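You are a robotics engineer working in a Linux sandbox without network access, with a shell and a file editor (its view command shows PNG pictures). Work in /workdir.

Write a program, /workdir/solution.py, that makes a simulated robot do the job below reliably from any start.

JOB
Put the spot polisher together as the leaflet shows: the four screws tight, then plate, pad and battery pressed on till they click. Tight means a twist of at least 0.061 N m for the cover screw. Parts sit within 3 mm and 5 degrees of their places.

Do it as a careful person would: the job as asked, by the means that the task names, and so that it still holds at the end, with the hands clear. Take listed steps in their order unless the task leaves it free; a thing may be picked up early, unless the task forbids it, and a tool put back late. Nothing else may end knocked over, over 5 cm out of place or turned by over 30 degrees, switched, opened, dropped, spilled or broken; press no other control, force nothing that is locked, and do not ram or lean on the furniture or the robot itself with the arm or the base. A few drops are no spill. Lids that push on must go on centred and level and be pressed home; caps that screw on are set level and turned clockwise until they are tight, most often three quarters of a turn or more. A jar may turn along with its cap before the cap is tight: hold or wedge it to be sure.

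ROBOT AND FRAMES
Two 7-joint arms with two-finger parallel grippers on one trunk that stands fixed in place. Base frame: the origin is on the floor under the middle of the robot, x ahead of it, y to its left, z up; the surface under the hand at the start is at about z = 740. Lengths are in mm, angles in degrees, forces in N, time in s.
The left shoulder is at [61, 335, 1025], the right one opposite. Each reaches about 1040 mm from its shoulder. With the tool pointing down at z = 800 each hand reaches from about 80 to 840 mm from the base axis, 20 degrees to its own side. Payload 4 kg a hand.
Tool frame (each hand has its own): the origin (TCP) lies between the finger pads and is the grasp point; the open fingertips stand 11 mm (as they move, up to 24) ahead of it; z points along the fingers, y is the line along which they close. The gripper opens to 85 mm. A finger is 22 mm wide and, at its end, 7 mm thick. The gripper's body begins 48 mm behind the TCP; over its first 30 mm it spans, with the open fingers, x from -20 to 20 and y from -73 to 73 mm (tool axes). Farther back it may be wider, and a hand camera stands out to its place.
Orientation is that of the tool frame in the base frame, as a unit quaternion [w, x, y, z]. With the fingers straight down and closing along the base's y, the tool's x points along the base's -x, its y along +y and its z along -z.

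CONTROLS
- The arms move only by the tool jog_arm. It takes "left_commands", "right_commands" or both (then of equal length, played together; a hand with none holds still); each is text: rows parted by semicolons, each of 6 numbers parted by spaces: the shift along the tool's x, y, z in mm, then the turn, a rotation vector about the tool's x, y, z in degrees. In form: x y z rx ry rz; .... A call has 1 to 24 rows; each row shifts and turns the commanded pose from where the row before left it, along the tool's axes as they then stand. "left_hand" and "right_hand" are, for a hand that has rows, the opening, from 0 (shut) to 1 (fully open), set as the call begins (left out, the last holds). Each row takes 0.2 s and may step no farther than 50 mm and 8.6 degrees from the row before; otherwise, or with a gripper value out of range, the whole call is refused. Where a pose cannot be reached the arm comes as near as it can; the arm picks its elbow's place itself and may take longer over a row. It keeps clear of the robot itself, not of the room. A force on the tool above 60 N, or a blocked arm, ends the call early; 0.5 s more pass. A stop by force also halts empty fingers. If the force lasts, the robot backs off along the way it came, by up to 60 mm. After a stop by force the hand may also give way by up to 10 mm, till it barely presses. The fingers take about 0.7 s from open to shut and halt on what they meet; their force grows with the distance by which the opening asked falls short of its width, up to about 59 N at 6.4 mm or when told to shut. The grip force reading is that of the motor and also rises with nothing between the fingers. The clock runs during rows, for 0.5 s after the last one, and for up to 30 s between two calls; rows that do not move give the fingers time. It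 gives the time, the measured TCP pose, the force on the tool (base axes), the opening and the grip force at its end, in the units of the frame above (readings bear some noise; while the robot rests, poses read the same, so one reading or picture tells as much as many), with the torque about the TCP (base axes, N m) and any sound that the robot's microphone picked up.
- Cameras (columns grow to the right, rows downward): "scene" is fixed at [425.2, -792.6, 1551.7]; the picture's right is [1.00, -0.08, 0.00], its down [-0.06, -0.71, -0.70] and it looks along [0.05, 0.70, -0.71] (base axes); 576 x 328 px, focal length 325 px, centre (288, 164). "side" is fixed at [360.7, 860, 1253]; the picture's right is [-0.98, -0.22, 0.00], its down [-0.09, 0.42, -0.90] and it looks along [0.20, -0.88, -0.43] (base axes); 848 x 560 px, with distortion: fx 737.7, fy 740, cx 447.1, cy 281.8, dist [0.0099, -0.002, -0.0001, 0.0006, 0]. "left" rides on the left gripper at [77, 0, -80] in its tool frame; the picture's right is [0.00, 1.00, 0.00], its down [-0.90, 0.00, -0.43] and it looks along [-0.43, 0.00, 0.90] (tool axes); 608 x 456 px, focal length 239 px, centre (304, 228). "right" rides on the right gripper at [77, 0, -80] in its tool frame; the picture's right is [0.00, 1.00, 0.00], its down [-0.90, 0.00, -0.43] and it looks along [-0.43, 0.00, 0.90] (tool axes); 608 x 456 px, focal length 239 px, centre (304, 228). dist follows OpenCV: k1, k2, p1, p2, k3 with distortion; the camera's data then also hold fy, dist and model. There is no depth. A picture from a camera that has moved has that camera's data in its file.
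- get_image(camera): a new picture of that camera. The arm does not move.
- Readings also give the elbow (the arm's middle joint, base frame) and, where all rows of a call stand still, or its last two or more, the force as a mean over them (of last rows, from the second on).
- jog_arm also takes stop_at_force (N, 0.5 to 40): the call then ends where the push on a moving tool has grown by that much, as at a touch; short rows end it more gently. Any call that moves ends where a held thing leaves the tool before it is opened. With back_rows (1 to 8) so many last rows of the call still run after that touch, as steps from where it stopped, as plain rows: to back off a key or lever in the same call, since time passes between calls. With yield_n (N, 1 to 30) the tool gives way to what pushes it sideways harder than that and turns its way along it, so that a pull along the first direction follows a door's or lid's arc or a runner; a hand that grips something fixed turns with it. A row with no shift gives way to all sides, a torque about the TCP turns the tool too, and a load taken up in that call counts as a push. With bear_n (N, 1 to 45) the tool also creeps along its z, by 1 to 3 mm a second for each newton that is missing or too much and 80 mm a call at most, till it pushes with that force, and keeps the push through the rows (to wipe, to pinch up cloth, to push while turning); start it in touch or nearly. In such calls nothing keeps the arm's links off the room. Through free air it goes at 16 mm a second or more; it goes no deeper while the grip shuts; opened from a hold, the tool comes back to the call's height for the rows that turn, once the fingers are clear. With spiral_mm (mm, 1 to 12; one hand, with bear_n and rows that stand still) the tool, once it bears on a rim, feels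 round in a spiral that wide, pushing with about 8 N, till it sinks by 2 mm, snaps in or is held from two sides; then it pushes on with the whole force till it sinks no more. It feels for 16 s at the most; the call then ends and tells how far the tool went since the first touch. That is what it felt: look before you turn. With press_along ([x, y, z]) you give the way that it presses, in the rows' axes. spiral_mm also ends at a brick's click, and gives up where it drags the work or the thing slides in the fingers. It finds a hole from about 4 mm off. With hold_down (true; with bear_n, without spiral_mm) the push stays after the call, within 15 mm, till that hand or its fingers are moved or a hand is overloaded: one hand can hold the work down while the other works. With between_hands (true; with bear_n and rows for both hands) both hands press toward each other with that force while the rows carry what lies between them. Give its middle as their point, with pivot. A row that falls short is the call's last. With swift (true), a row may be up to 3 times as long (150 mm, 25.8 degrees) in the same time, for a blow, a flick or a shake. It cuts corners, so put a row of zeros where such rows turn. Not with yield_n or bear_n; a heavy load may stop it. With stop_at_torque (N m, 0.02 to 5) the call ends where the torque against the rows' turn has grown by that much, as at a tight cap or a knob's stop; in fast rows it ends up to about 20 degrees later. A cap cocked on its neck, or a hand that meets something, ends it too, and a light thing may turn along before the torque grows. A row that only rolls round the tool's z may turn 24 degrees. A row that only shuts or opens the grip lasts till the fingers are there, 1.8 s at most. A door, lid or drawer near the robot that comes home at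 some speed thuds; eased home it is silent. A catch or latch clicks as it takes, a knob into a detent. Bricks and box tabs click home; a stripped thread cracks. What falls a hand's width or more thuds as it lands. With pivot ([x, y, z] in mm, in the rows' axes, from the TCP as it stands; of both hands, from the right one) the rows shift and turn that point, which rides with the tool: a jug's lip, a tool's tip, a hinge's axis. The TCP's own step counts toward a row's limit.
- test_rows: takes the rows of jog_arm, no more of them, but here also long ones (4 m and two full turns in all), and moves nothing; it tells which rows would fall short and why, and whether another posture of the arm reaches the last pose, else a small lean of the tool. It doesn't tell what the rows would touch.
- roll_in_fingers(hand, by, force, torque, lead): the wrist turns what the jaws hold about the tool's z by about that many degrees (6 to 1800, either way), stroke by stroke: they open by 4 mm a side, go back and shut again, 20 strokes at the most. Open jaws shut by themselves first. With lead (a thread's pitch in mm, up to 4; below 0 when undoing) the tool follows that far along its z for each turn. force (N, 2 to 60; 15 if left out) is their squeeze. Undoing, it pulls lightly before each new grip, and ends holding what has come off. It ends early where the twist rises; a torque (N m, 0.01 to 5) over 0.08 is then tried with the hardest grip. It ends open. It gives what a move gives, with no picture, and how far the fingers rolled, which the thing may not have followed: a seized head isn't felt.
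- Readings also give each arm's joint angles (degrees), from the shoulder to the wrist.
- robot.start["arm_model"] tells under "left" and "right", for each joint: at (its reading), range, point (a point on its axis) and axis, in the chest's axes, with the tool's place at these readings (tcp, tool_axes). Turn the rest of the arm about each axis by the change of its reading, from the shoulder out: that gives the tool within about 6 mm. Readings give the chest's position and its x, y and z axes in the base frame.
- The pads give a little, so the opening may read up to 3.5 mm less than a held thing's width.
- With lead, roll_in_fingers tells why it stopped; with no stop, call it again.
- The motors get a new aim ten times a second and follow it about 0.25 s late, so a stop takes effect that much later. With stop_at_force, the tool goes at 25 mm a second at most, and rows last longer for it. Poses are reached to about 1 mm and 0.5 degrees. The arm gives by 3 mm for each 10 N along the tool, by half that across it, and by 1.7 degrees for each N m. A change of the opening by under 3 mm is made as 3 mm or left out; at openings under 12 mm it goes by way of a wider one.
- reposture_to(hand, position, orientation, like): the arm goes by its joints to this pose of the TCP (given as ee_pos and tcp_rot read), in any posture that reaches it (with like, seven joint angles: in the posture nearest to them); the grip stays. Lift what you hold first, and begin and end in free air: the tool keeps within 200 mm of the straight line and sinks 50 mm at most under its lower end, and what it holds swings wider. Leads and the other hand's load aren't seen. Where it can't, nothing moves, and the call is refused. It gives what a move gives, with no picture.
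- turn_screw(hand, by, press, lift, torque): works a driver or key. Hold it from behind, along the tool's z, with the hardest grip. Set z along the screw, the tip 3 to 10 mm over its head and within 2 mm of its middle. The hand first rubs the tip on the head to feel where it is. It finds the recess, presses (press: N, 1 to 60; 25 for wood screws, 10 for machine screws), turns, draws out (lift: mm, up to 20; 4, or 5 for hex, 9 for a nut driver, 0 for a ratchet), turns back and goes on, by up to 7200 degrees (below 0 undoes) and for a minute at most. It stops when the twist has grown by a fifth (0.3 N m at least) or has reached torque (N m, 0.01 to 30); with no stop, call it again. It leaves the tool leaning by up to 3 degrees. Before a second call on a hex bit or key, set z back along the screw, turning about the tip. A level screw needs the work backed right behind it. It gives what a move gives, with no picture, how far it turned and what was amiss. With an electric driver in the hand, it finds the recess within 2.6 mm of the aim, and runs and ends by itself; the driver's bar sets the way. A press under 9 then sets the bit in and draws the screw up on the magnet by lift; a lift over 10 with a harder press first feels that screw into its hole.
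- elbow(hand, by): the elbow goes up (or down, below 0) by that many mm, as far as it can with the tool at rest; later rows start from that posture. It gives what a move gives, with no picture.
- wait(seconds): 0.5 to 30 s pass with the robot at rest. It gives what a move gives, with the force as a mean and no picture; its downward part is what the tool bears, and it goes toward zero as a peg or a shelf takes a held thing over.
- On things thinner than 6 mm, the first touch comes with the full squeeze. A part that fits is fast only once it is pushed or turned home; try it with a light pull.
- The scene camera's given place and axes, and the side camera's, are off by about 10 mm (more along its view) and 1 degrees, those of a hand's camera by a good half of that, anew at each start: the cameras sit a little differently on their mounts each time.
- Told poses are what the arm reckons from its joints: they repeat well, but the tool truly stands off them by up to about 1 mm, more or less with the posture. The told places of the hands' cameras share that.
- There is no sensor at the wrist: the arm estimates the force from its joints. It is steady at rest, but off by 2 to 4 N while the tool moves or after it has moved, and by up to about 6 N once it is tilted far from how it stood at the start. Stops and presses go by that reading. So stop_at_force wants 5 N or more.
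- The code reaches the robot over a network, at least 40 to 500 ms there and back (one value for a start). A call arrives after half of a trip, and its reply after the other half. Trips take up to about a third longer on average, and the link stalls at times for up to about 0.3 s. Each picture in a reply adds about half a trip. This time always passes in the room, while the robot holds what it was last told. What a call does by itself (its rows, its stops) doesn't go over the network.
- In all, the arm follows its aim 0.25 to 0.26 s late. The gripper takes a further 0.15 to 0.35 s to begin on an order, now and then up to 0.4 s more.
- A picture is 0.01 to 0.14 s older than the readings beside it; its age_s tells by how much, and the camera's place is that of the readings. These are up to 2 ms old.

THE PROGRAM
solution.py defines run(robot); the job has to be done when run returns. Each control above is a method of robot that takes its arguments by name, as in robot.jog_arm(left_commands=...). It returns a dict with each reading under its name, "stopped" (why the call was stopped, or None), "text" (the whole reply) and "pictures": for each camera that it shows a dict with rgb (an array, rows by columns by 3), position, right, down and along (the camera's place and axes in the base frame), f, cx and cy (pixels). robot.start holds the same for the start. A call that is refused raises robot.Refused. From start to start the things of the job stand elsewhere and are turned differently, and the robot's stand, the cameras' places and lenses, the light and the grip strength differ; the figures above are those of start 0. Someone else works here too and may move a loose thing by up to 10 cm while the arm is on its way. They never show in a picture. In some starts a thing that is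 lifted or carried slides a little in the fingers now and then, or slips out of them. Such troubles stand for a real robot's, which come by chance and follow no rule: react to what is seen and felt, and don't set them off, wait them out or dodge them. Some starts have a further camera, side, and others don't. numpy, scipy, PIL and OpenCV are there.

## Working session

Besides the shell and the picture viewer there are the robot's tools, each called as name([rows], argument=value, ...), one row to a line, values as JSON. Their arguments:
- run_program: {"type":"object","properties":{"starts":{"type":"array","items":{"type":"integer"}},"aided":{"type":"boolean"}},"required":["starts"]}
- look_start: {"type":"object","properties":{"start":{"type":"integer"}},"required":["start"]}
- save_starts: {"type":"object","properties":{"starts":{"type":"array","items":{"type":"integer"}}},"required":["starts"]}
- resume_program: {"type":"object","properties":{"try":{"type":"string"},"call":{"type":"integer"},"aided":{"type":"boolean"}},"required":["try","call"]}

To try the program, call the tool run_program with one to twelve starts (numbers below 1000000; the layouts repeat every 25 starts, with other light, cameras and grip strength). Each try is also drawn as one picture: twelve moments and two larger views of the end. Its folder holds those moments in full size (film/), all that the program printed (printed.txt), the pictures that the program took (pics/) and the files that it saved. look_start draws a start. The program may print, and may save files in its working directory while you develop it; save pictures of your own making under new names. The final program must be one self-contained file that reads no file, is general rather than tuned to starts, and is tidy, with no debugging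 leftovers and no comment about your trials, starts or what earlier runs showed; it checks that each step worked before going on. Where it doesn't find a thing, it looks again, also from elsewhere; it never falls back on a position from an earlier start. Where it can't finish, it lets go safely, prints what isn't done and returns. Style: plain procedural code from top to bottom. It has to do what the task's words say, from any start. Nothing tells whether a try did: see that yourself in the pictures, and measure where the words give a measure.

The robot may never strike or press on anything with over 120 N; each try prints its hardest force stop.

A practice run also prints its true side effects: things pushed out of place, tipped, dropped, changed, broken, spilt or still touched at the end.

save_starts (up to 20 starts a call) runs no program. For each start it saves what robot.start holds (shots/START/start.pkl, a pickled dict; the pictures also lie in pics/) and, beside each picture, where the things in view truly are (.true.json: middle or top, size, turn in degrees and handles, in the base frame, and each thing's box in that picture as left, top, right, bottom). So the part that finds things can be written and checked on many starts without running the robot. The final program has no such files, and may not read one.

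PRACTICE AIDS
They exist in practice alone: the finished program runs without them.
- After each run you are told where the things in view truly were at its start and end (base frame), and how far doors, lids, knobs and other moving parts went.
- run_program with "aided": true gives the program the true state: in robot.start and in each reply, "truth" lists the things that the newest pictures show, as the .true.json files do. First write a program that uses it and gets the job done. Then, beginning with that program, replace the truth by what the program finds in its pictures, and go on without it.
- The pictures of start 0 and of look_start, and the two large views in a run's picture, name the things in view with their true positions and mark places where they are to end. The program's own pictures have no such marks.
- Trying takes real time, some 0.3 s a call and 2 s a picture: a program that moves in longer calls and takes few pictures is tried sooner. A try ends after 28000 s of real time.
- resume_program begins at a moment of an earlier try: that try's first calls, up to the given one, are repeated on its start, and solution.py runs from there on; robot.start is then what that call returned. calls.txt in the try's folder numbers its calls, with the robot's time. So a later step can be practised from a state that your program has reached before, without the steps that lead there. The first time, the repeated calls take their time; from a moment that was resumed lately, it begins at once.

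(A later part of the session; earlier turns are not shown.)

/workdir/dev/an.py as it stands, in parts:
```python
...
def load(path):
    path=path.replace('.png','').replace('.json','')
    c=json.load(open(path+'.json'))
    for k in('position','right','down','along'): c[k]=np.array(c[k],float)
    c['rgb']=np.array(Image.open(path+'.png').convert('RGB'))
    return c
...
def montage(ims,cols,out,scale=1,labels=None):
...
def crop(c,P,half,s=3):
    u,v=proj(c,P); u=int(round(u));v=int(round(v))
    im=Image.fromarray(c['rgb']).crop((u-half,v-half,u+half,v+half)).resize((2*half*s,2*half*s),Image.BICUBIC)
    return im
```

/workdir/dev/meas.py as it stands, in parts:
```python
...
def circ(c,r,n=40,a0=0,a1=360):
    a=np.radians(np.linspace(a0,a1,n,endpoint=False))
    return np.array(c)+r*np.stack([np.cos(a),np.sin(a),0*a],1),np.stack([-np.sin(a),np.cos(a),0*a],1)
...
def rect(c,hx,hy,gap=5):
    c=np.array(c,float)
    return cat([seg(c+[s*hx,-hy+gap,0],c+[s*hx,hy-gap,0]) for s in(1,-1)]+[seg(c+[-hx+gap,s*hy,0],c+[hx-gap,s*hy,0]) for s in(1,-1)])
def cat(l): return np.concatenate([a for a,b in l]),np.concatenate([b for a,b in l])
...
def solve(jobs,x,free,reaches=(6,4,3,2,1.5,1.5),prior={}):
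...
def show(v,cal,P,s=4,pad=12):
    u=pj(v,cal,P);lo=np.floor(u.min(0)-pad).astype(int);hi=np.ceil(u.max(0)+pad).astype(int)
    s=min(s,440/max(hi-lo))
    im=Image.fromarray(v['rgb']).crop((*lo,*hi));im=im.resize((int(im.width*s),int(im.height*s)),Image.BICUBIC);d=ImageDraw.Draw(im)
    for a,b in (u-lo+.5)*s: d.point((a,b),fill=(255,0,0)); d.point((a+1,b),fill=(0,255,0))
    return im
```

```bash
cd /workdir && cat dev/an.py dev/meas.py dev/build.py dev/exp_survey.py
```

```text
import numpy as np, cv2, json, glob, os
from PIL import Image, ImageDraw
def load(path):
    path=path.replace('.png','').replace('.json','')
    c=json.load(open(path+'.json'))
    for k in('position','right','down','along'): c[k]=np.array(c[k],float)
    c['rgb']=np.array(Image.open(path+'.png').convert('RGB'))
    return c
def ray(c,u,v):
    d=c['along']+(u-c['cx'])/c['f']*c['right']+(v-c['cy'])/c.get('fy',c['f'])*c['down']
    return d/np.linalg.norm(d)
def onz(c,u,v,z):
    d=ray(c,u,v); return c['position']+d*(z-c['position'][2])/d[2]
def proj(c,P):
    d=np.asarray(P,float)-c['position']; z=d@c['along']
    return np.stack([c['cx']+c['f']*(d@c['right'])/z,c['cy']+c.get('fy',c['f'])*(d@c['down'])/z],-1)
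def tri(obs):
    A=np.zeros((3,3));b=np.zeros(3)
    for c,u,v in obs:
        d=ray(c,u,v);M=np.eye(3)-np.outer(d,d);A+=M;b+=M@c['position']
    return np.linalg.solve(A,b)
def montage(ims,cols,out,scale=1,labels=None):
    ims=[Image.open(i).convert('RGB') if isinstance(i,str) else (Image.fromarray(i) if isinstance(i,np.ndarray) else i) for i in ims]
    ims=[i.resize((int(i.width*scale),int(i.height*scale)),Image.BICUBIC) for i in ims]
    w=max(i.width for i in ims);h=max(i.height for i in ims)
    m=Image.new('RGB',(w*cols,h*((len(ims)+cols-1)//cols)))
    for k,i in enumerate(ims):
        if labels: ImageDraw.Draw(i).text((3,3),str(labels[k]),fill=(255,0,0))
        m.paste(i,((k%cols)*w,(k//cols)*h))
    m.save(out)
def ortho(c,x0,x1,y0,y1,z,s):
    xs=np.arange(x1,x0,-1/s);ys=np.arange(y1,y0,-1/s)
    X,Y=np.meshgrid(xs,ys,indexing='ij')
    uv=proj(c,np.stack([X,Y,np.full_like(X,z)],-1)).astype(np.float32)
    return cv2.remap(c['rgb'],uv[...,0]-.5,uv[...,1]-.5,cv2.INTER_CUBIC)
import pickle
def lp(path):
    p,r=pickle.load(open(path if path.endswith('.pkl') else path+'.pkl','rb')); p['r']=r; return p
def crop(c,P,half,s=3):
    u,v=proj(c,P); u=int(round(u));v=int(round(v))
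    im=Image.fromarray(c['rgb']).crop((u-half,v-half,u+half,v+half)).resize((2*half*s,2*half*s),Image.BICUBIC)
    return im
import sys; sys.path.insert(0,'dev')
from an import *
from base import q2m,rz,ry,rx,DOWN,Rot
from scipy.ndimage import map_coordinates
from scipy.optimize import least_squares
MR=np.array([[0,1,0],[-0.9026,0,-0.4305],[-0.4305,0,0.9026]]).T
MP=np.array([77,0,-80.])
def mkview(path,h):
    c=lp(path); r=c['r']
    Rc=np.stack([c['right'],c['down'],c['along']],1); Rc=Rot.from_matrix(Rc).as_matrix()
    return dict(img=cv2.GaussianBlur(c['rgb'].astype(np.float32),(0,0),0.6),rgb=c['rgb'],Rc=Rc,pc=c['position'],f=c['f'],r=r)
def cam(v,cal):
    return v['pc']+v['Rc']@cal[:3], v['Rc']@Rot.from_rotvec(cal[3:6],degrees=True).as_matrix(), v['f']*(1+cal[6]/100)
def pj(v,cal,P):
    p,R,f=cam(v,cal); d=(P-p)@R
    return np.array([303.5,227.5])+f*d[...,:2]/d[...,2:]
def circ(c,r,n=40,a0=0,a1=360):
    a=np.radians(np.linspace(a0,a1,n,endpoint=False))
    return np.array(c)+r*np.stack([np.cos(a),np.sin(a),0*a],1),np.stack([-np.sin(a),np.cos(a),0*a],1)
def seg(p,q,n=12):
    p=np.array(p,float);q=np.array(q,float);t=(np.arange(n)+.5)/n
    return p+t[:,None]*(q-p),np.tile((q-p)/np.linalg.norm(q-p),(n,1))
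def rect(c,hx,hy,gap=5):
    c=np.array(c,float)
    return cat([seg(c+[s*hx,-hy+gap,0],c+[s*hx,hy-gap,0]) for s in(1,-1)]+[seg(c+[-hx+gap,s*hy,0],c+[hx-gap,s*hy,0]) for s in(1,-1)])
def cat(l): return np.concatenate([a for a,b in l]),np.concatenate([b for a,b in l])
def place(PT,c,yaw,R=None):
    R=rz(yaw) if R is None else R
    return PT[0]@R.T+c,PT[1]@R.T
def search(v,cal,P,T,reach):
    u=pj(v,cal,P);t=pj(v,cal,P+.1*T)-u;t/=np.linalg.norm(t,axis=1)[:,None];n=np.stack([-t[:,1],t[:,0]],1)
    s=np.arange(-reach-1,reach+1.01,.25)
    q=u[:,None]+s[None,:,None]*n[:,None]
    pr=np.stack([map_coordinates(v['img'][...,k],[q[...,1],q[...,0]],order=1,mode='nearest') for k in range(3)],-1)
    g=np.linalg.norm(pr[:,4:]-pr[:,:-4],axis=-1);s=s[2:-2]
    k=np.argmax(g*np.exp(-.5*(s/reach)**2),1)
    w=g**4*np.exp(-.5*((s[None]-s[k][:,None])/.8)**2)
    off=(w*s).sum(1)/(w.sum(1)+1e-9)
    return u+off[:,None]*n,n,np.minimum(g[np.arange(len(k)),k]/15,1)*(u[:,0]>3)*(u[:,0]<604)*(u[:,1]>3)*(u[:,1]<452)
def solve(jobs,x,free,reaches=(6,4,3,2,1.5,1.5),prior={}):
    # jobs: list of (view, calfn(x), modelfn(x,eye))
    x=dict(x)
    for reach in reaches:
        ts=[search(v,cf(x),*mf(x,cam(v,cf(x))[0]),reach) for v,cf,mf in jobs]
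        def res(z):
            y=dict(x);y.update(zip(free,z))
            return np.concatenate([((pj(v,cf(y),mf(y,cam(v,cf(y))[0])[0])-u)*n).sum(1)*w for (v,cf,mf),(u,n,w) in zip(jobs,ts)]+[np.array([(y[k]-m)/s for k,(m,s) in prior.items()])])
        o=least_squares(res,[x[k] for k in free],loss='cauchy',f_scale=reach/4,max_nfev=8,x_scale=1.0)
        x.update(zip(free,o.x))
    print('median res',np.median(abs(o.fun)).round(3),{k:round(float(x[k]),2) for k in free})
    return x
def show(v,cal,P,s=4,pad=12):
    u=pj(v,cal,P);lo=np.floor(u.min(0)-pad).astype(int);hi=np.ceil(u.max(0)+pad).astype(int)
    s=min(s,440/max(hi-lo))
    im=Image.fromarray(v['rgb']).crop((*lo,*hi));im=im.resize((int(im.width*s),int(im.height*s)),Image.BICUBIC);d=ImageDraw.Draw(im)
    for a,b in (u-lo+.5)*s: d.point((a,b),fill=(255,0,0)); d.point((a+1,b),fill=(0,255,0))
    return im
import sys,glob
parts=sorted(glob.glob('/workdir/src/*.py'))+['/workdir/'+a for a in sys.argv[1:]]
open('/workdir/solution.py','w').write(''.join(open(p).read() for p in parts))

import pickle
def log(*a): print(*a,file=open('log.txt','a'))
def run(robot):
    S.update(robot=robot,reading=dict(robot.start),shoulder={h:np.array([61,335.*SIDE[h],1025]) for h in HANDS})
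    S['aim']={h:where(h) for h in HANDS}
    out=[]
    def keep(h,p,truth):
        out.append(dict(hand=h,pic={k:(v if k!='rgb' else cv2.imencode('.png',v)[1]) for k,v in p.items()},tool=where(h),width=opening(h),truth=truth))
    for h in HANDS: keep(h,robot.start['pictures'][h],robot.start.get('truth'))
    def go(h,T):
        ok=move(h,[T]); log(h,T[:3,3].round(),ok,np.round(posture(h,where(h))),S['reading'][h+'_joint angles'],S['reading']['clock'] if 0 else '')
    go('right',tool_pose((400,-420,1000),-20))
    for h in HANDS:
        s=SIDE[h]
        for x,y,yaw,lean in [(490,330,0,0),(670,330,0,22),(670,50,0,25),(490,60,-60,0)][::s]:
            go(h,tool_pose((x,s*y,970),s*yaw,lean))
            r=robot.get_image(camera=h); keep(h,r['pictures'][h],r.get('truth'))
        if h=='left': go(h,tool_pose((380,500,1000),20))
    pickle.dump(out,open('survey.pkl','wb'))
    T={t['name']:t for t in robot.start['truth']}
    key=np.array(T['tee hex key']['centre']); red=T['small red bearing']['centre']
    out.clear()
    def look(h,P,yaw,lean,dist):
        R=tool_pose((0,0,0),yaw,lean)[:3,:3]; p=np.array(P)-R@[-.43,0,.9]*dist-R@[77,0,-80]
        q=where(h)[:3,3]
        move(h,[S['aim'][h]+shift(0,0,max(0,900-q[2]))-np.eye(4),tool_pose((p[0],p[1],max(900,p[2])),yaw,lean)]); go(h,tool_pose(p,yaw,lean))
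        r=robot.get_image(camera=h); keep(h,r['pictures'][h],r.get('truth'))
    if red[0] in (522,759):
        P=[t['centre'] for t in robot.start['truth'] if t['name']=='cover screw' and t['tilt']<10][0]
        for yaw,lean in((0,25),(20,10),(90,0),(150,-10)): look('right',P,yaw,lean,150)
    if red[0] in (717,565,771,663):
        for yaw,lean in((0,30),(40,25),(-40,25)): look('right',T['slim battery pack']['centre'],yaw,lean,200)
    if red[0] in (458,683):
        for yaw,lean in((0,30),(40,25),(-40,25)): look('right',T['spindle gear']['centre'],yaw,lean,200)
    if red[0]==677:
        go('right',tool_pose((400,-450,1000),0))
        H=key+[-25,435,0]
        p=np.array([H[0],H[1],850]);go('left',tool_pose(p+[0,0,60],0))
        for d in [(0,0,0),(.4,0,0),(.4,0,0),(.4,0,0),(.4,0,0),(-.4,0,0),(-.4,0,0),(0,.4,0),(0,.4,0),(0,.4,0),(0,-.4,0),(0,-.4,0),(0,0,-10),(0,0,10),(0,0,-10),(0,0,10),(20,0,0),(-20,0,0),(0,20,0),(0,-20,0)]:
            p=p+d; go('left',tool_pose(p,0)); r=robot.get_image(camera='left'); keep('left',r['pictures']['left'],p.copy())
    pickle.dump(out,open('close.pkl','wb'))
```

View /workdir/start0/pics/000_side.png

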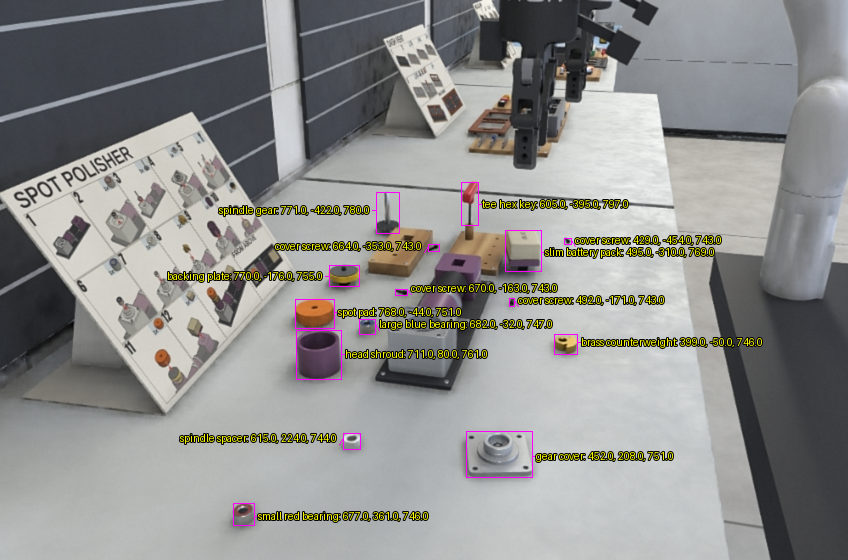

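```bash
cd /workdir && cat > tmp/v1.py <<'E'
import sys; sys.path.insert(0,'dev')
from an import *
def ld(run,name):
    out=pickle.load(open(f'runs/{run}/{name}.pkl','rb'))
    for o in out: o['pic']['rgb']=cv2.imdecode(o['pic']['rgb'],1)
    return out
o=ld('008_start0','survey')
montage([x['pic']['rgb'] for x in o[2:]],3,'tmp/a.png')
ims=[]
for s in (5,22): ims+= [x['pic']['rgb'] for x in ld(f'008_start{s}','close')]
montage(ims,3,'tmp/b.png')
ims=[]
for s in (1,4,7): ims+= [x['pic']['rgb'] for x in ld(f'008_start{s}','close')]
montage(ims,3,'tmp/c.png')
print(o[2]['truth'][:3]); print({k:v for k,v in o[2]['pic'].items() if k!='rgb'})
E
python3 tmp/v1.py
```

```text
[{'name': 'small red bearing', 'centre': [677.0, 361.0, 746.0], 'size': [19.0, 18.0, 12.0], 'yaw': 56.0, 'tilt': 0, 'foot_top_z': [740.0, 752.0]}, {'name': 'spindle gear', 'centre': [771.0, -422.0, 780.0], 'size': [43.0, 43.0, 79.0], 'yaw': 119.0, 'tilt': 0, 'foot_top_z': [740.0, 819.0]}, {'name': 'gear cover', 'centre': [452.0, 208.0, 751.0], 'size': [67.0, 67.0, 22.0], 'yaw': -75.0, 'tilt': 0, 'foot_top_z': [740.0, 762.0]}]
{'position': array([ 567.2,  329.3, 1049.5]), 'right': array([-0.0038, -1.    ,  0.0041]), 'down': array([-0.9016,  0.0052,  0.4325]), 'along': array([-0.4325, -0.002 , -0.9016]), 'f': 239.1, 'cx': 304.0, 'cy': 228.0, 'age_s': 0.083}
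```

View /workdir/tmp/a.png

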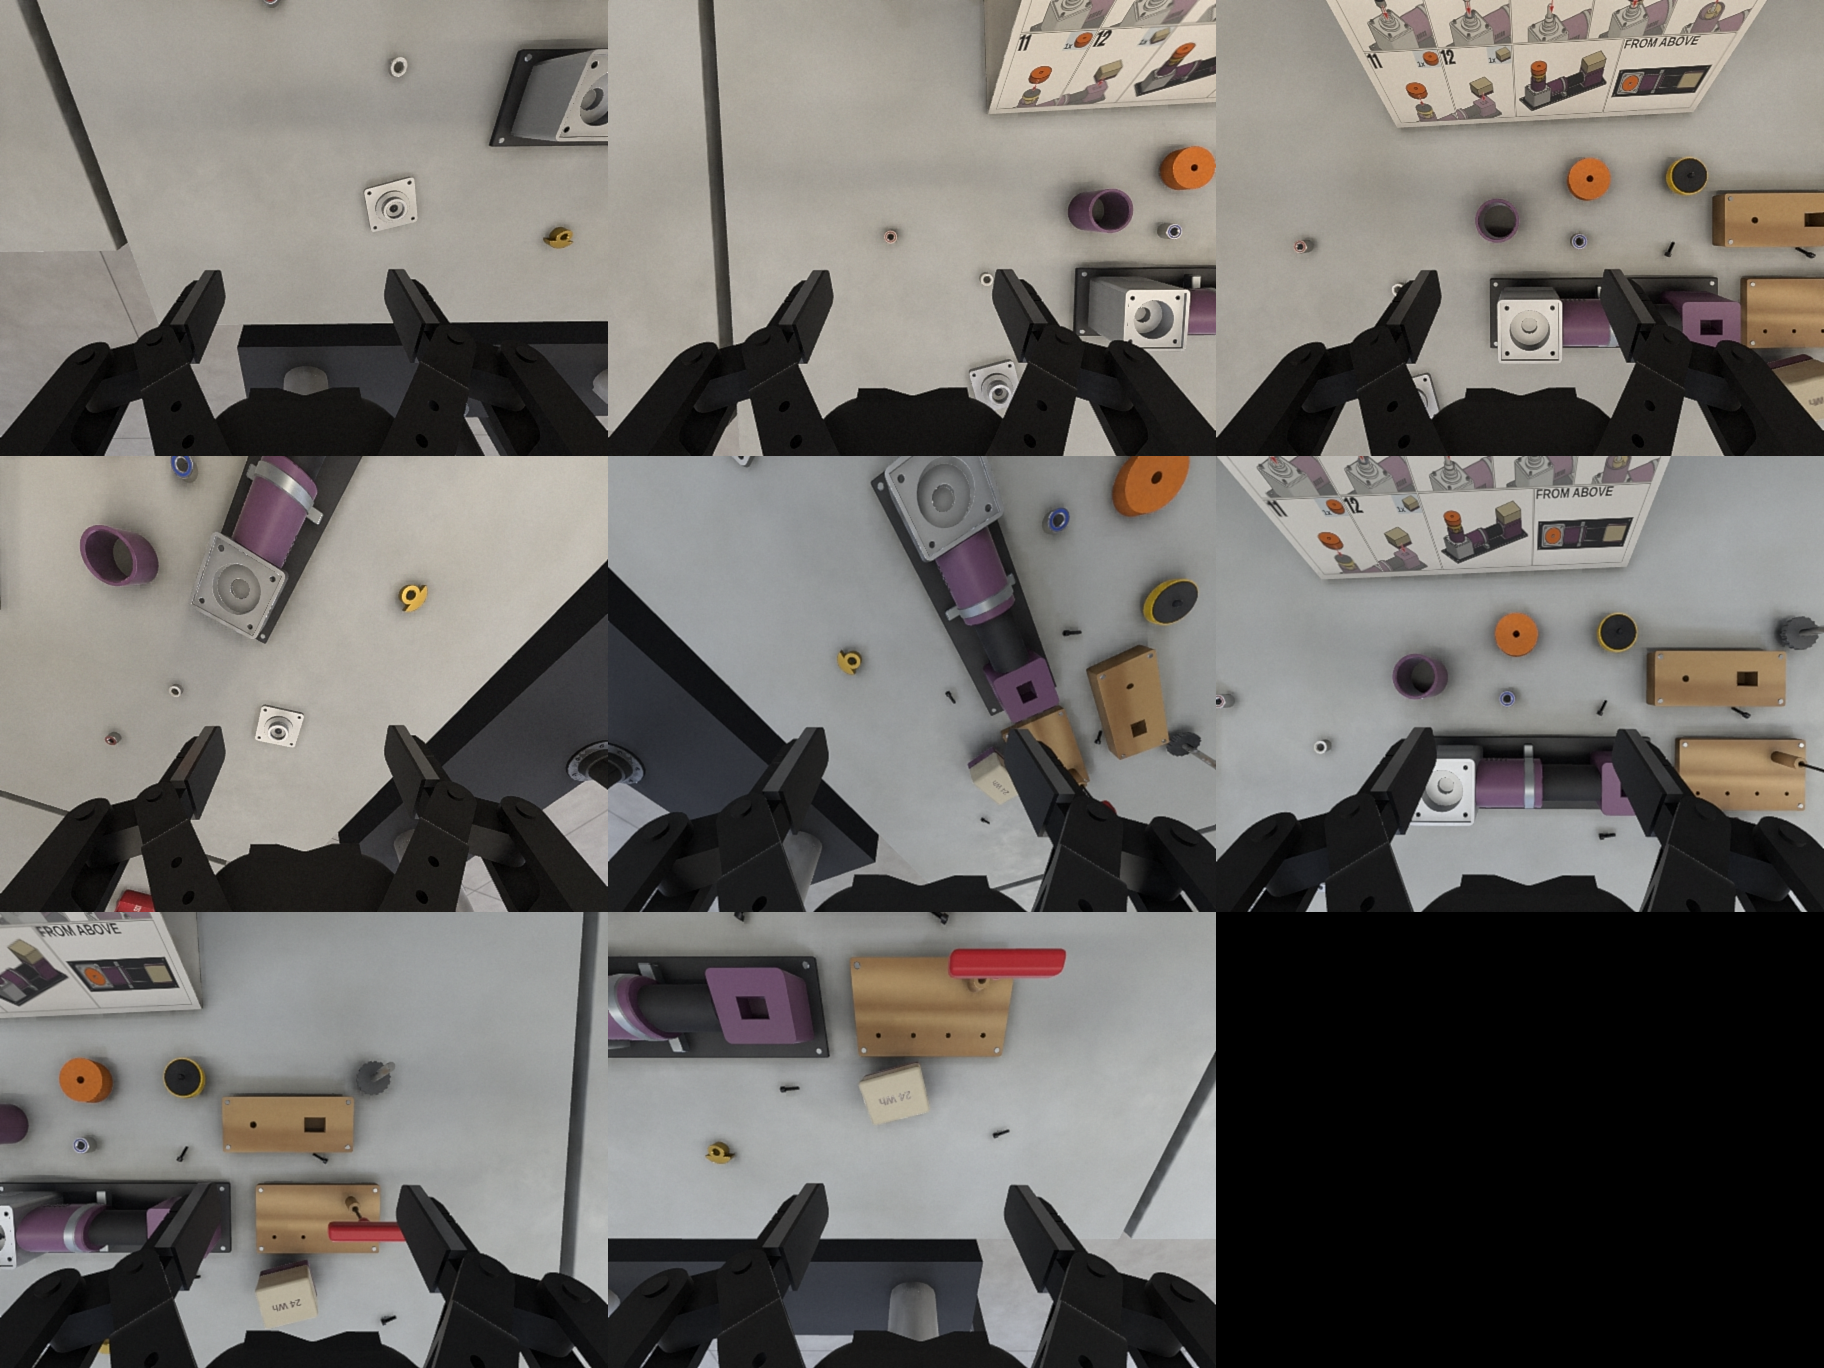

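View /workdir/tmp/b.png

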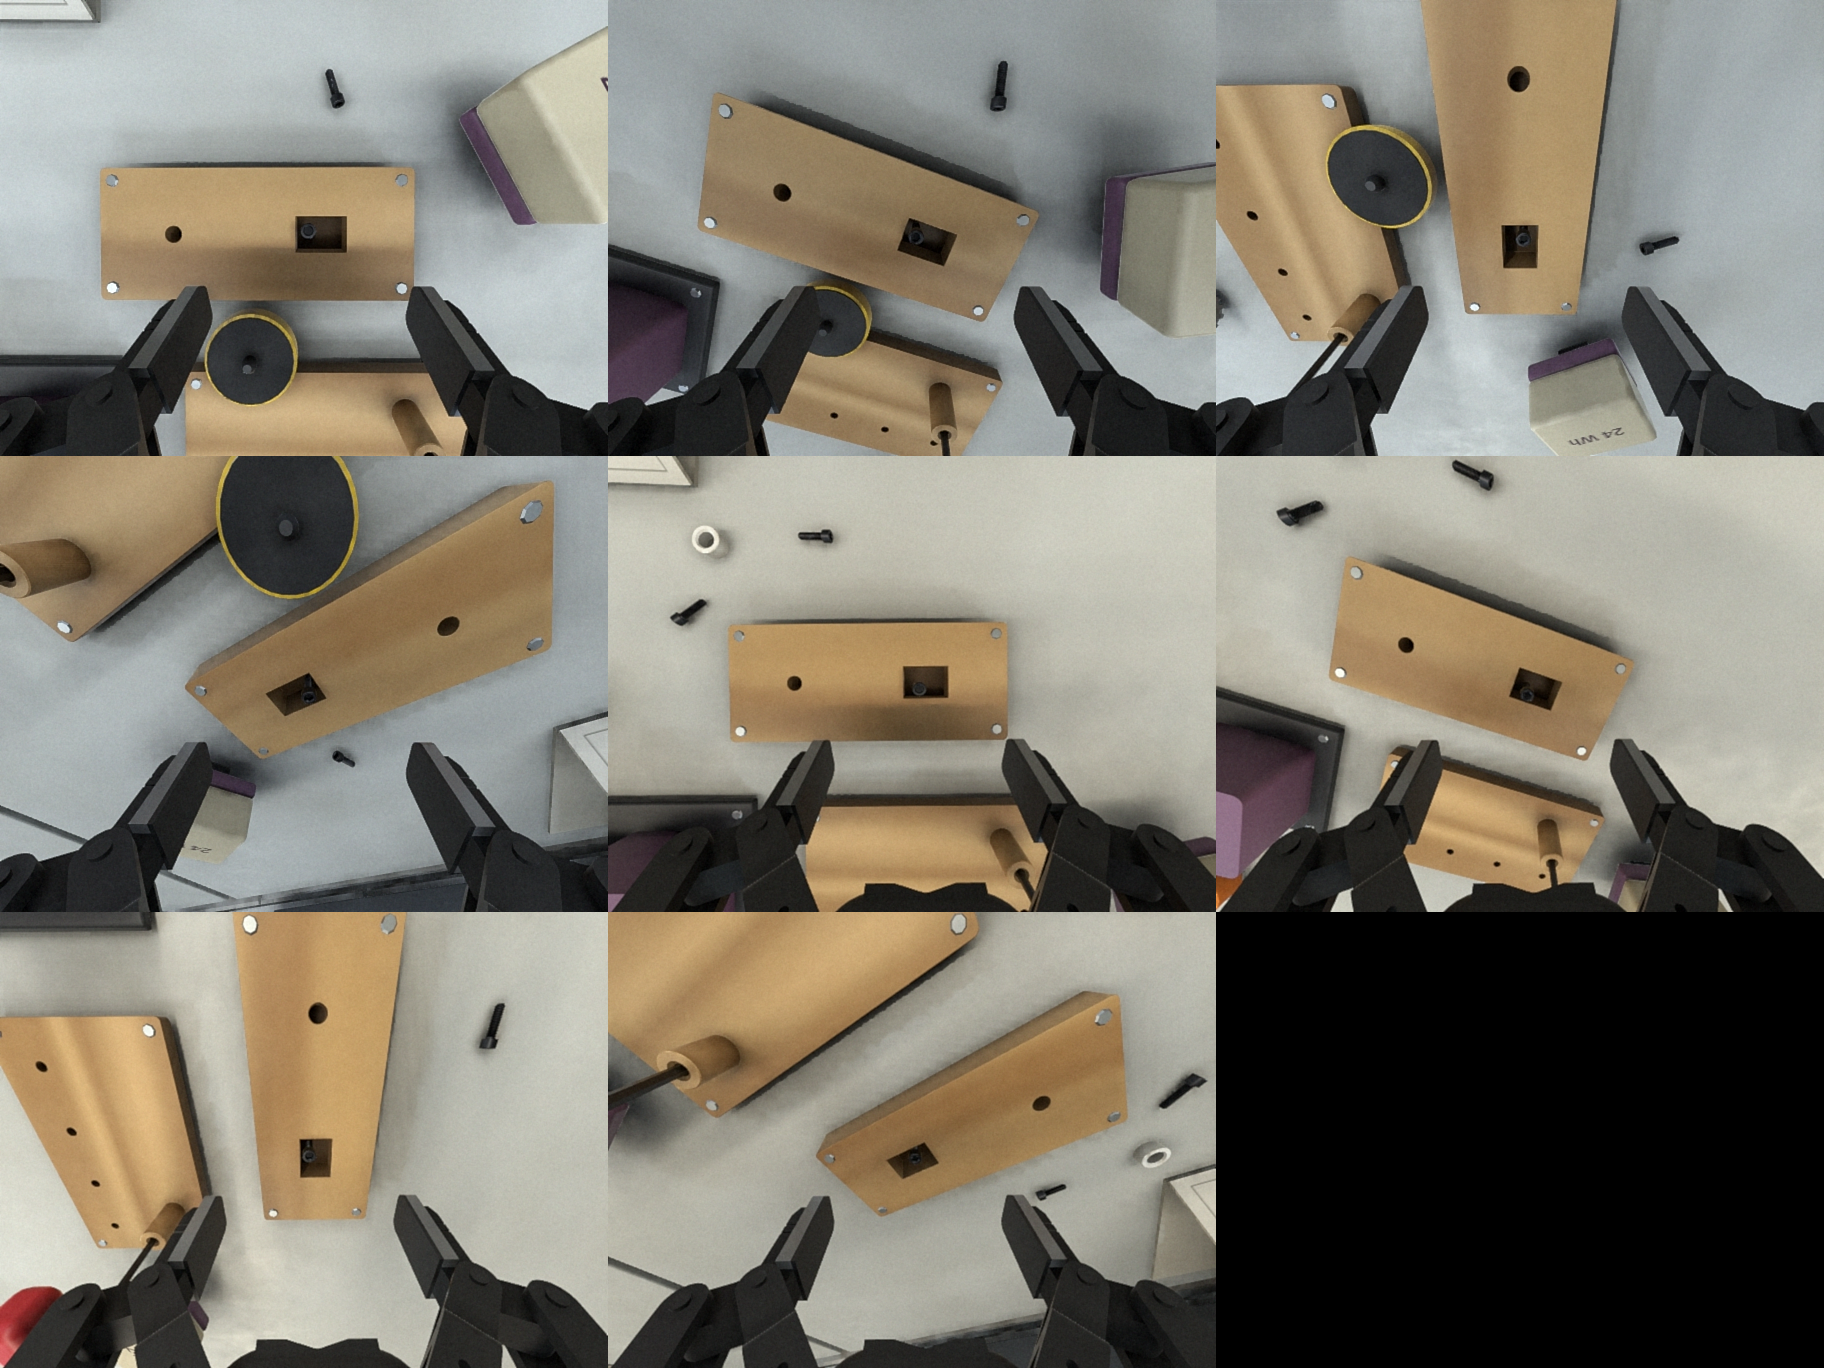

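View /workdir/tmp/c.png

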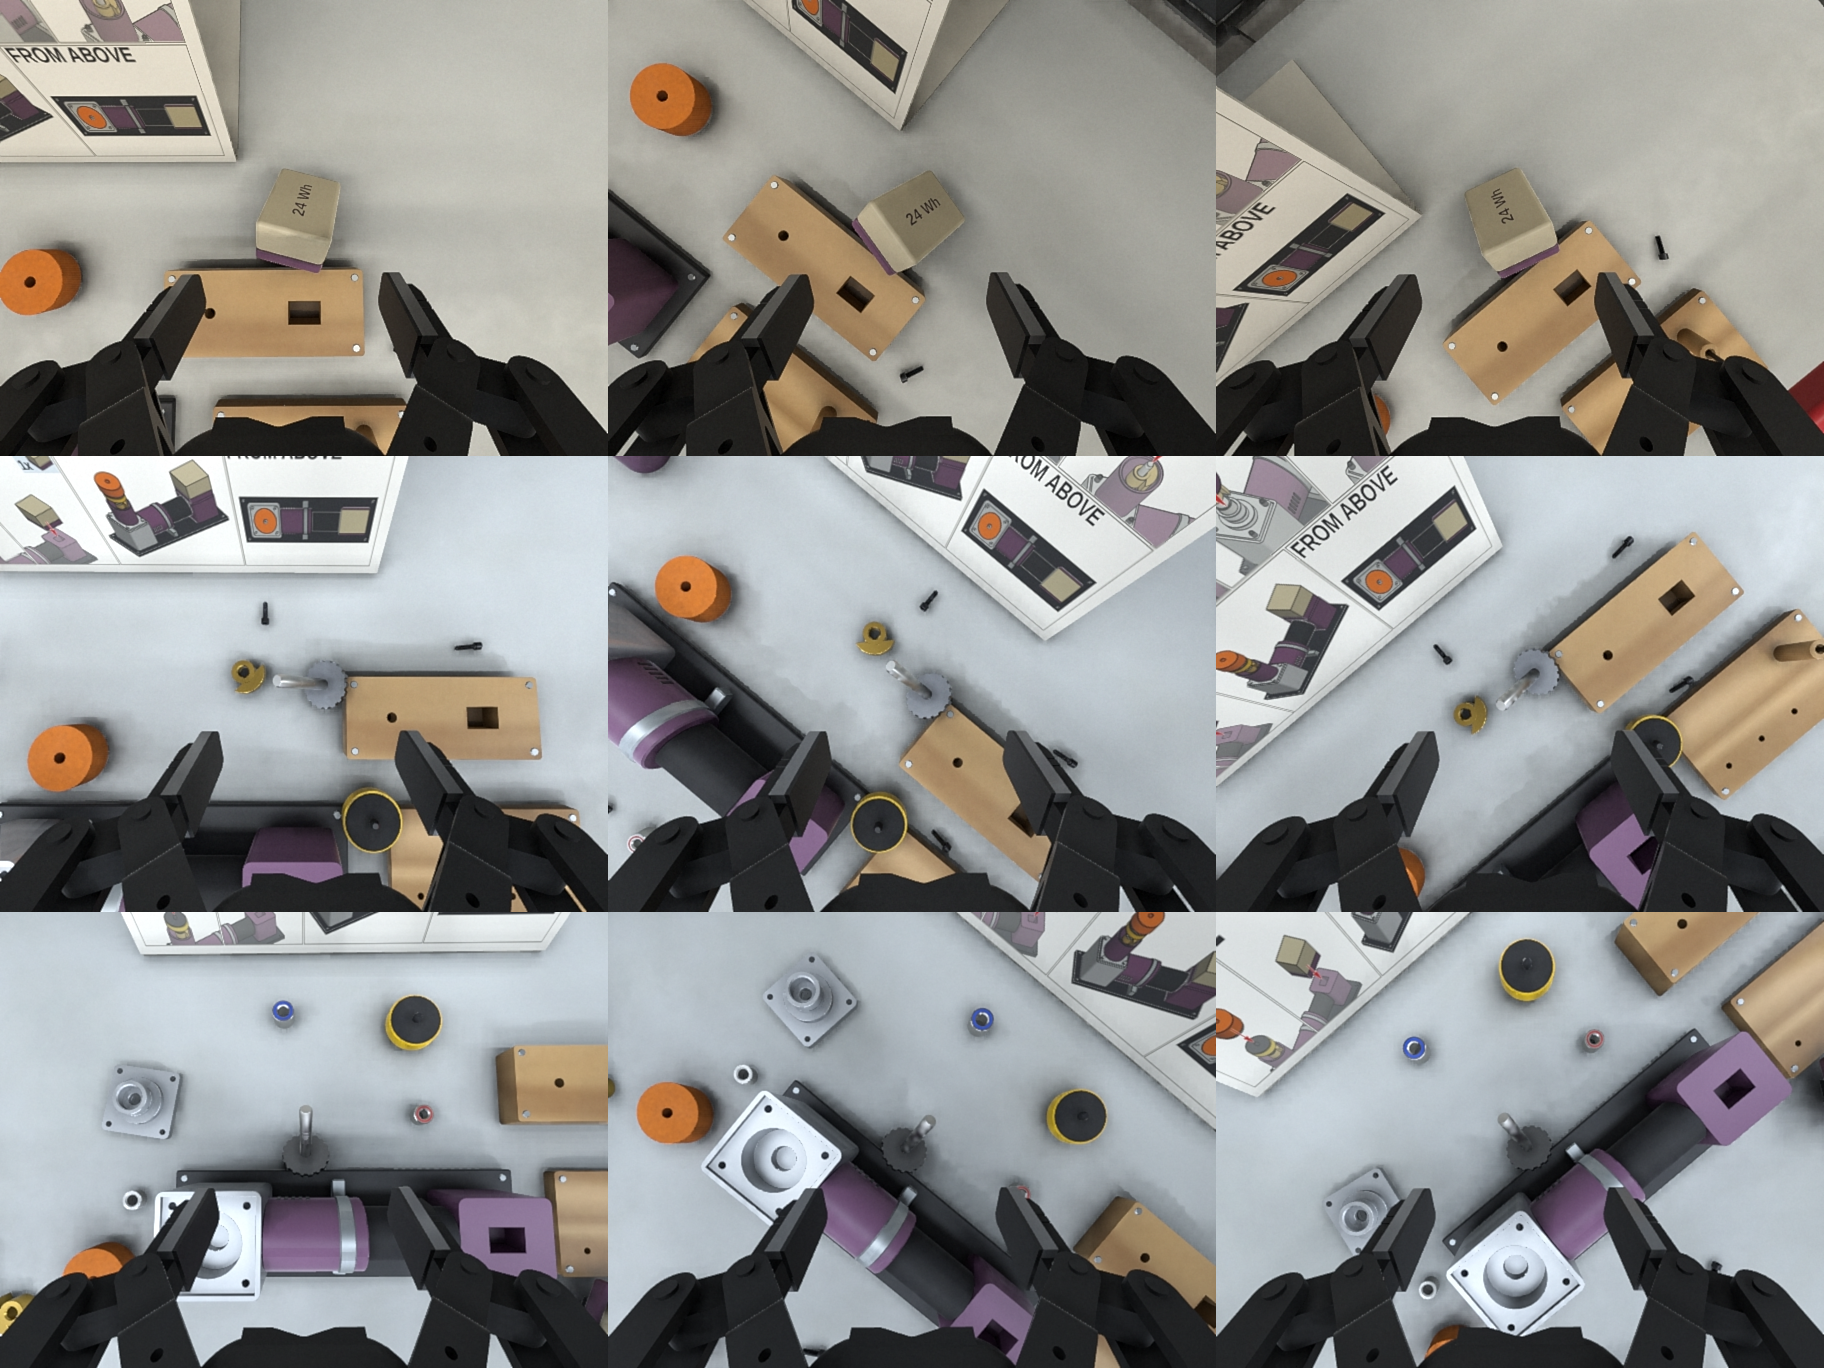

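```bash
cd /workdir && cat >> dev/meas.py <<'E'
def ld(run,name):
    out=pickle.load(open(f'runs/{run}/{name}.pkl','rb'))
    for o in out:
        c=o['pic']; c['rgb']=cv2.imdecode(c['rgb'],1)
        Rc=Rot.from_matrix(np.stack([c['right'],c['down'],c['along']],1)).as_matrix()
        o.update(img=cv2.GaussianBlur(c['rgb'].astype(np.float32),(0,0),0.6),rgb=c['rgb'],Rc=Rc,pc=np.array(c['position']),f=c['f'])
    return out
E
cat > tmp/v2.py <<'E'
import sys; sys.path.insert(0,'dev')
from meas import *
np.set_printoptions(precision=2,suppress=True,linewidth=160)
o=ld('008_start0','close')
def hous(x,eye):
    c=np.array([x['x'],x['y'],x['z']])
    return cat([rect(c+[0,0,3],37.8,37.8,8),circ(c,24)]+[circ(c+[a,b,0],2.7,12) for a in(-27,27) for b in(-27,27)])
cal=np.zeros(7)
x=dict(x=580,y=40,z=802)
Image.fromarray(o[0]['rgb']).save('tmp/a.png')
import io,contextlib
for k,v in enumerate(o):
    with contextlib.redirect_stdout(io.StringIO()):
        if k==0: x=solve([(v,lambda x:cal,hous)],x,['x','y','z'],(16,12,8,6,4,3,2))
        y=solve([(v,lambda x:cal,hous)],x,['x','y','z'])
    if k==0: show(v,cal,hous(y,0)[0]).save('tmp/b.png')
    from scipy.spatial.transform import Rotation
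    print(v['truth'], 'read-cmd',v['tool'][:3,3]-v['truth'],'cam-read',v['pc']-v['tool'][:3,3], 'rot',Rotation.from_matrix(v['tool'][:3,:3]@np.diag([1,-1,-1])).as_rotvec(degrees=True),'housing',np.array([y['x'],y['y'],y['z']]))
E
python3 tmp/v2.py
```

```text
[580.  40. 850.] read-cmd [ 0.2  0.9 -0.4] cam-read [76.6 -1.  79.9] rot [ 0.    0.   -0.34] housing [576.96  38.93 792.95]
[580.4  40.  850. ] read-cmd [-0.2  0.9 -0.3] cam-read [76.7 -1.  80.1] rot [ 0.    0.   -0.34] housing [576.98  38.95 792.97]
[580.8  40.  850. ] read-cmd [-0.6  0.9 -0.4] cam-read [76.7 -1.  80.1] rot [ 0.    0.   -0.34] housing [576.97  38.95 792.91]
[581.2  40.  850. ] read-cmd [-0.2  0.7 -0.4] cam-read [76.9 -1.3 80. ] rot [ 0.    0.   -0.34] housing [576.96  38.61 792.76]
[581.6  40.  850. ] read-cmd [-0.5  0.6 -0.2] cam-read [76.8 -1.2 80. ] rot [ 0.    0.   -0.34] housing [576.9   38.63 792.78]
[581.2  40.  850. ] read-cmd [-0.1  0.6 -0.2] cam-read [76.8 -1.2 79.9] rot [ 0.    0.   -0.34] housing [576.92  38.63 792.71]
[580.8  40.  850. ] read-cmd [ 0.3  0.6 -0.2] cam-read [76.8 -1.2 79.9] rot [ 0.    0.   -0.34] housing [576.91  38.63 792.66]
[580.8  40.4 850. ] read-cmd [ 0.3  0.2 -0.2] cam-read [76.8 -1.3 79.9] rot [ 0.    0.   -0.34] housing [576.92  38.54 792.68]
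[580.8  40.8 850. ] read-cmd [ 0.3 -0.2 -0.2] cam-read [76.8 -1.2 79.9] rot [ 0.    0.   -0.34] housing [576.9   38.62 792.67]
[580.8  41.2 850. ] read-cmd [ 0.6  0.6 -0.2] cam-read [76.7 -1.1 80.1] rot [ 0.    0.   -0.34] housing [577.08  38.96 792.87]
[580.8  40.8 850. ] read-cmd [ 0.6  0.9 -0.2] cam-read [76.7 -1.  80. ] rot [ 0.    0.   -0.34] housing [577.09  38.97 792.87]
[580.8  40.4 850. ] read-cmd [ 0.2  0.2 -0.1] cam-read [77.  -1.2 79.8] rot [ 0.    0.   -0.34] housing [576.98  38.76 792.79]
[580.8  40.4 840. ] read-cmd [-0.7  0.4  0.4] cam-read [77.6 -1.3 79.9] rot [ 0.    0.   -0.34] housing [577.32  38.83 792.55]
[580.8  40.4 850. ] read-cmd [-0.2  0.7 -0.7] cam-read [76.9 -1.3 80. ] rot [ 0.    0.   -0.34] housing [577.12  38.58 792.85]
[580.8  40.4 840. ] read-cmd [0.3 0.6 0.5] cam-read [76.5 -0.9 79.5] rot [ 0.    0.   -0.34] housing [576.76  39.11 792.7 ]
[580.8  40.4 850. ] read-cmd [-0.1  0.7  0.5] cam-read [76.9 -1.3 79.3] rot [ 0.   -0.11 -0.34] housing [577.15  38.73 792.64]
[600.8  40.4 850. ] read-cmd [-0.2 -0.2  0.6] cam-read [77.3 -0.5 79.4] rot [ 0.    0.11 -0.34] housing [577.08  38.64 792.55]
[580.8  40.4 850. ] read-cmd [ 0.   0.9 -0.4] cam-read [77.  -1.7 80.6] rot [ 0.   -0.11 -0.23] housing [577.15  38.48 793.13]
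[580.8  60.4 850. ] read-cmd [ 0.  -0.4  0.4] cam-read [76.9 -0.5 79.7] rot [-0.11  0.   -0.34] housing [577.13  38.82 792.83]
[580.8  40.4 850. ] read-cmd [-0.5  0.6  0.2] cam-read [77.  -1.7 79.6] rot [ 0.11  0.   -0.23] housing [577.35  38.67 792.7 ]
```

```bash
cd /workdir && cat > tmp/v3.py <<'E'
import sys; sys.path.insert(0,'dev')
from meas import *
np.set_printoptions(precision=2,suppress=True,linewidth=160)
o=ld('008_start0','survey')
ims=[]
for k,box in ((9,(0,0,480,130)),(7,(180,180,608,380)),(6,(240,0,608,330)),(5,(120,0,400,200))):
    ims.append(Image.fromarray(o[k]['rgb']).crop(box))
m=Image.new('RGB',(1920,1900))
m.paste(ims[0].resize((1920,520),Image.BICUBIC),(0,0))
m.paste(ims[1].resize((428*3,600),Image.BICUBIC),(0,520))
m.paste(ims[2].resize((368*2,660),Image.BICUBIC),(0,1120))
m.paste(ims[3].resize((280*4,800),Image.BICUBIC),(760,1120))
m.save('tmp/a.png')
E
python3 tmp/v3.py; ls runs/006_start5 runs/006_start0 runs/006_start6 runs/006_start15
```

```text
runs/006_start0:
H0.pkl
H1.pkl
H2.pkl
H3.pkl
H4.pkl
bearing0s.pkl
bearing1s.pkl
bearing2s.pkl
bearing3s.pkl
bearing4s.pkl
calls.txt
counterweight0b.pkl
counterweight1b.pkl
counterweight2b.pkl
counterweight3b.pkl
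counterweight4b.pkl
cover0g.pkl
cover1g.pkl
cover2g.pkl
cover3g.pkl
cover4g.pkl
film
film.png
pics
printed.txt
screw0c.pkl
screw1c.pkl
screw2c.pkl
screw3c.pkl
screw4c.pkl
solution.py
spacer0s.pkl
spacer1s.pkl
spacer2s.pkl
spacer3s.pkl
spacer4s.pkl

runs/006_start15:
calls.txt
film
film.png
gear0s.pkl
gear1s.pkl
gear2s.pkl
gear3s.pkl
gear4s.pkl
pack0s.pkl
pack1s.pkl
pack2s.pkl
pack3s.pkl
pack4s.pkl
pad0s.pkl
pad1s.pkl
pad2s.pkl
pad3s.pkl
pad4s.pkl
pics
printed.txt
solution.py

runs/006_start5:
K0.pkl
K1.pkl
K2.pkl
K3.pkl
K4.pkl
K5.pkl
calls.txt
film
film.png
gear0s.pkl
gear1s.pkl
gear2s.pkl
gear3s.pkl
gear4s.pkl
pics
printed.txt
solution.py

runs/006_start6:
bearing0l.pkl
bearing1l.pkl
bearing2l.pkl
bearing3l.pkl
bearing4l.pkl
calls.txt
film
film.png
pics
plate0b.pkl
plate1b.pkl
plate2b.pkl
plate3b.pkl
plate4b.pkl
printed.txt
shroud0h.pkl
shroud1h.pkl
shroud2h.pkl
shroud3h.pkl
shroud4h.pkl
solution.py
```

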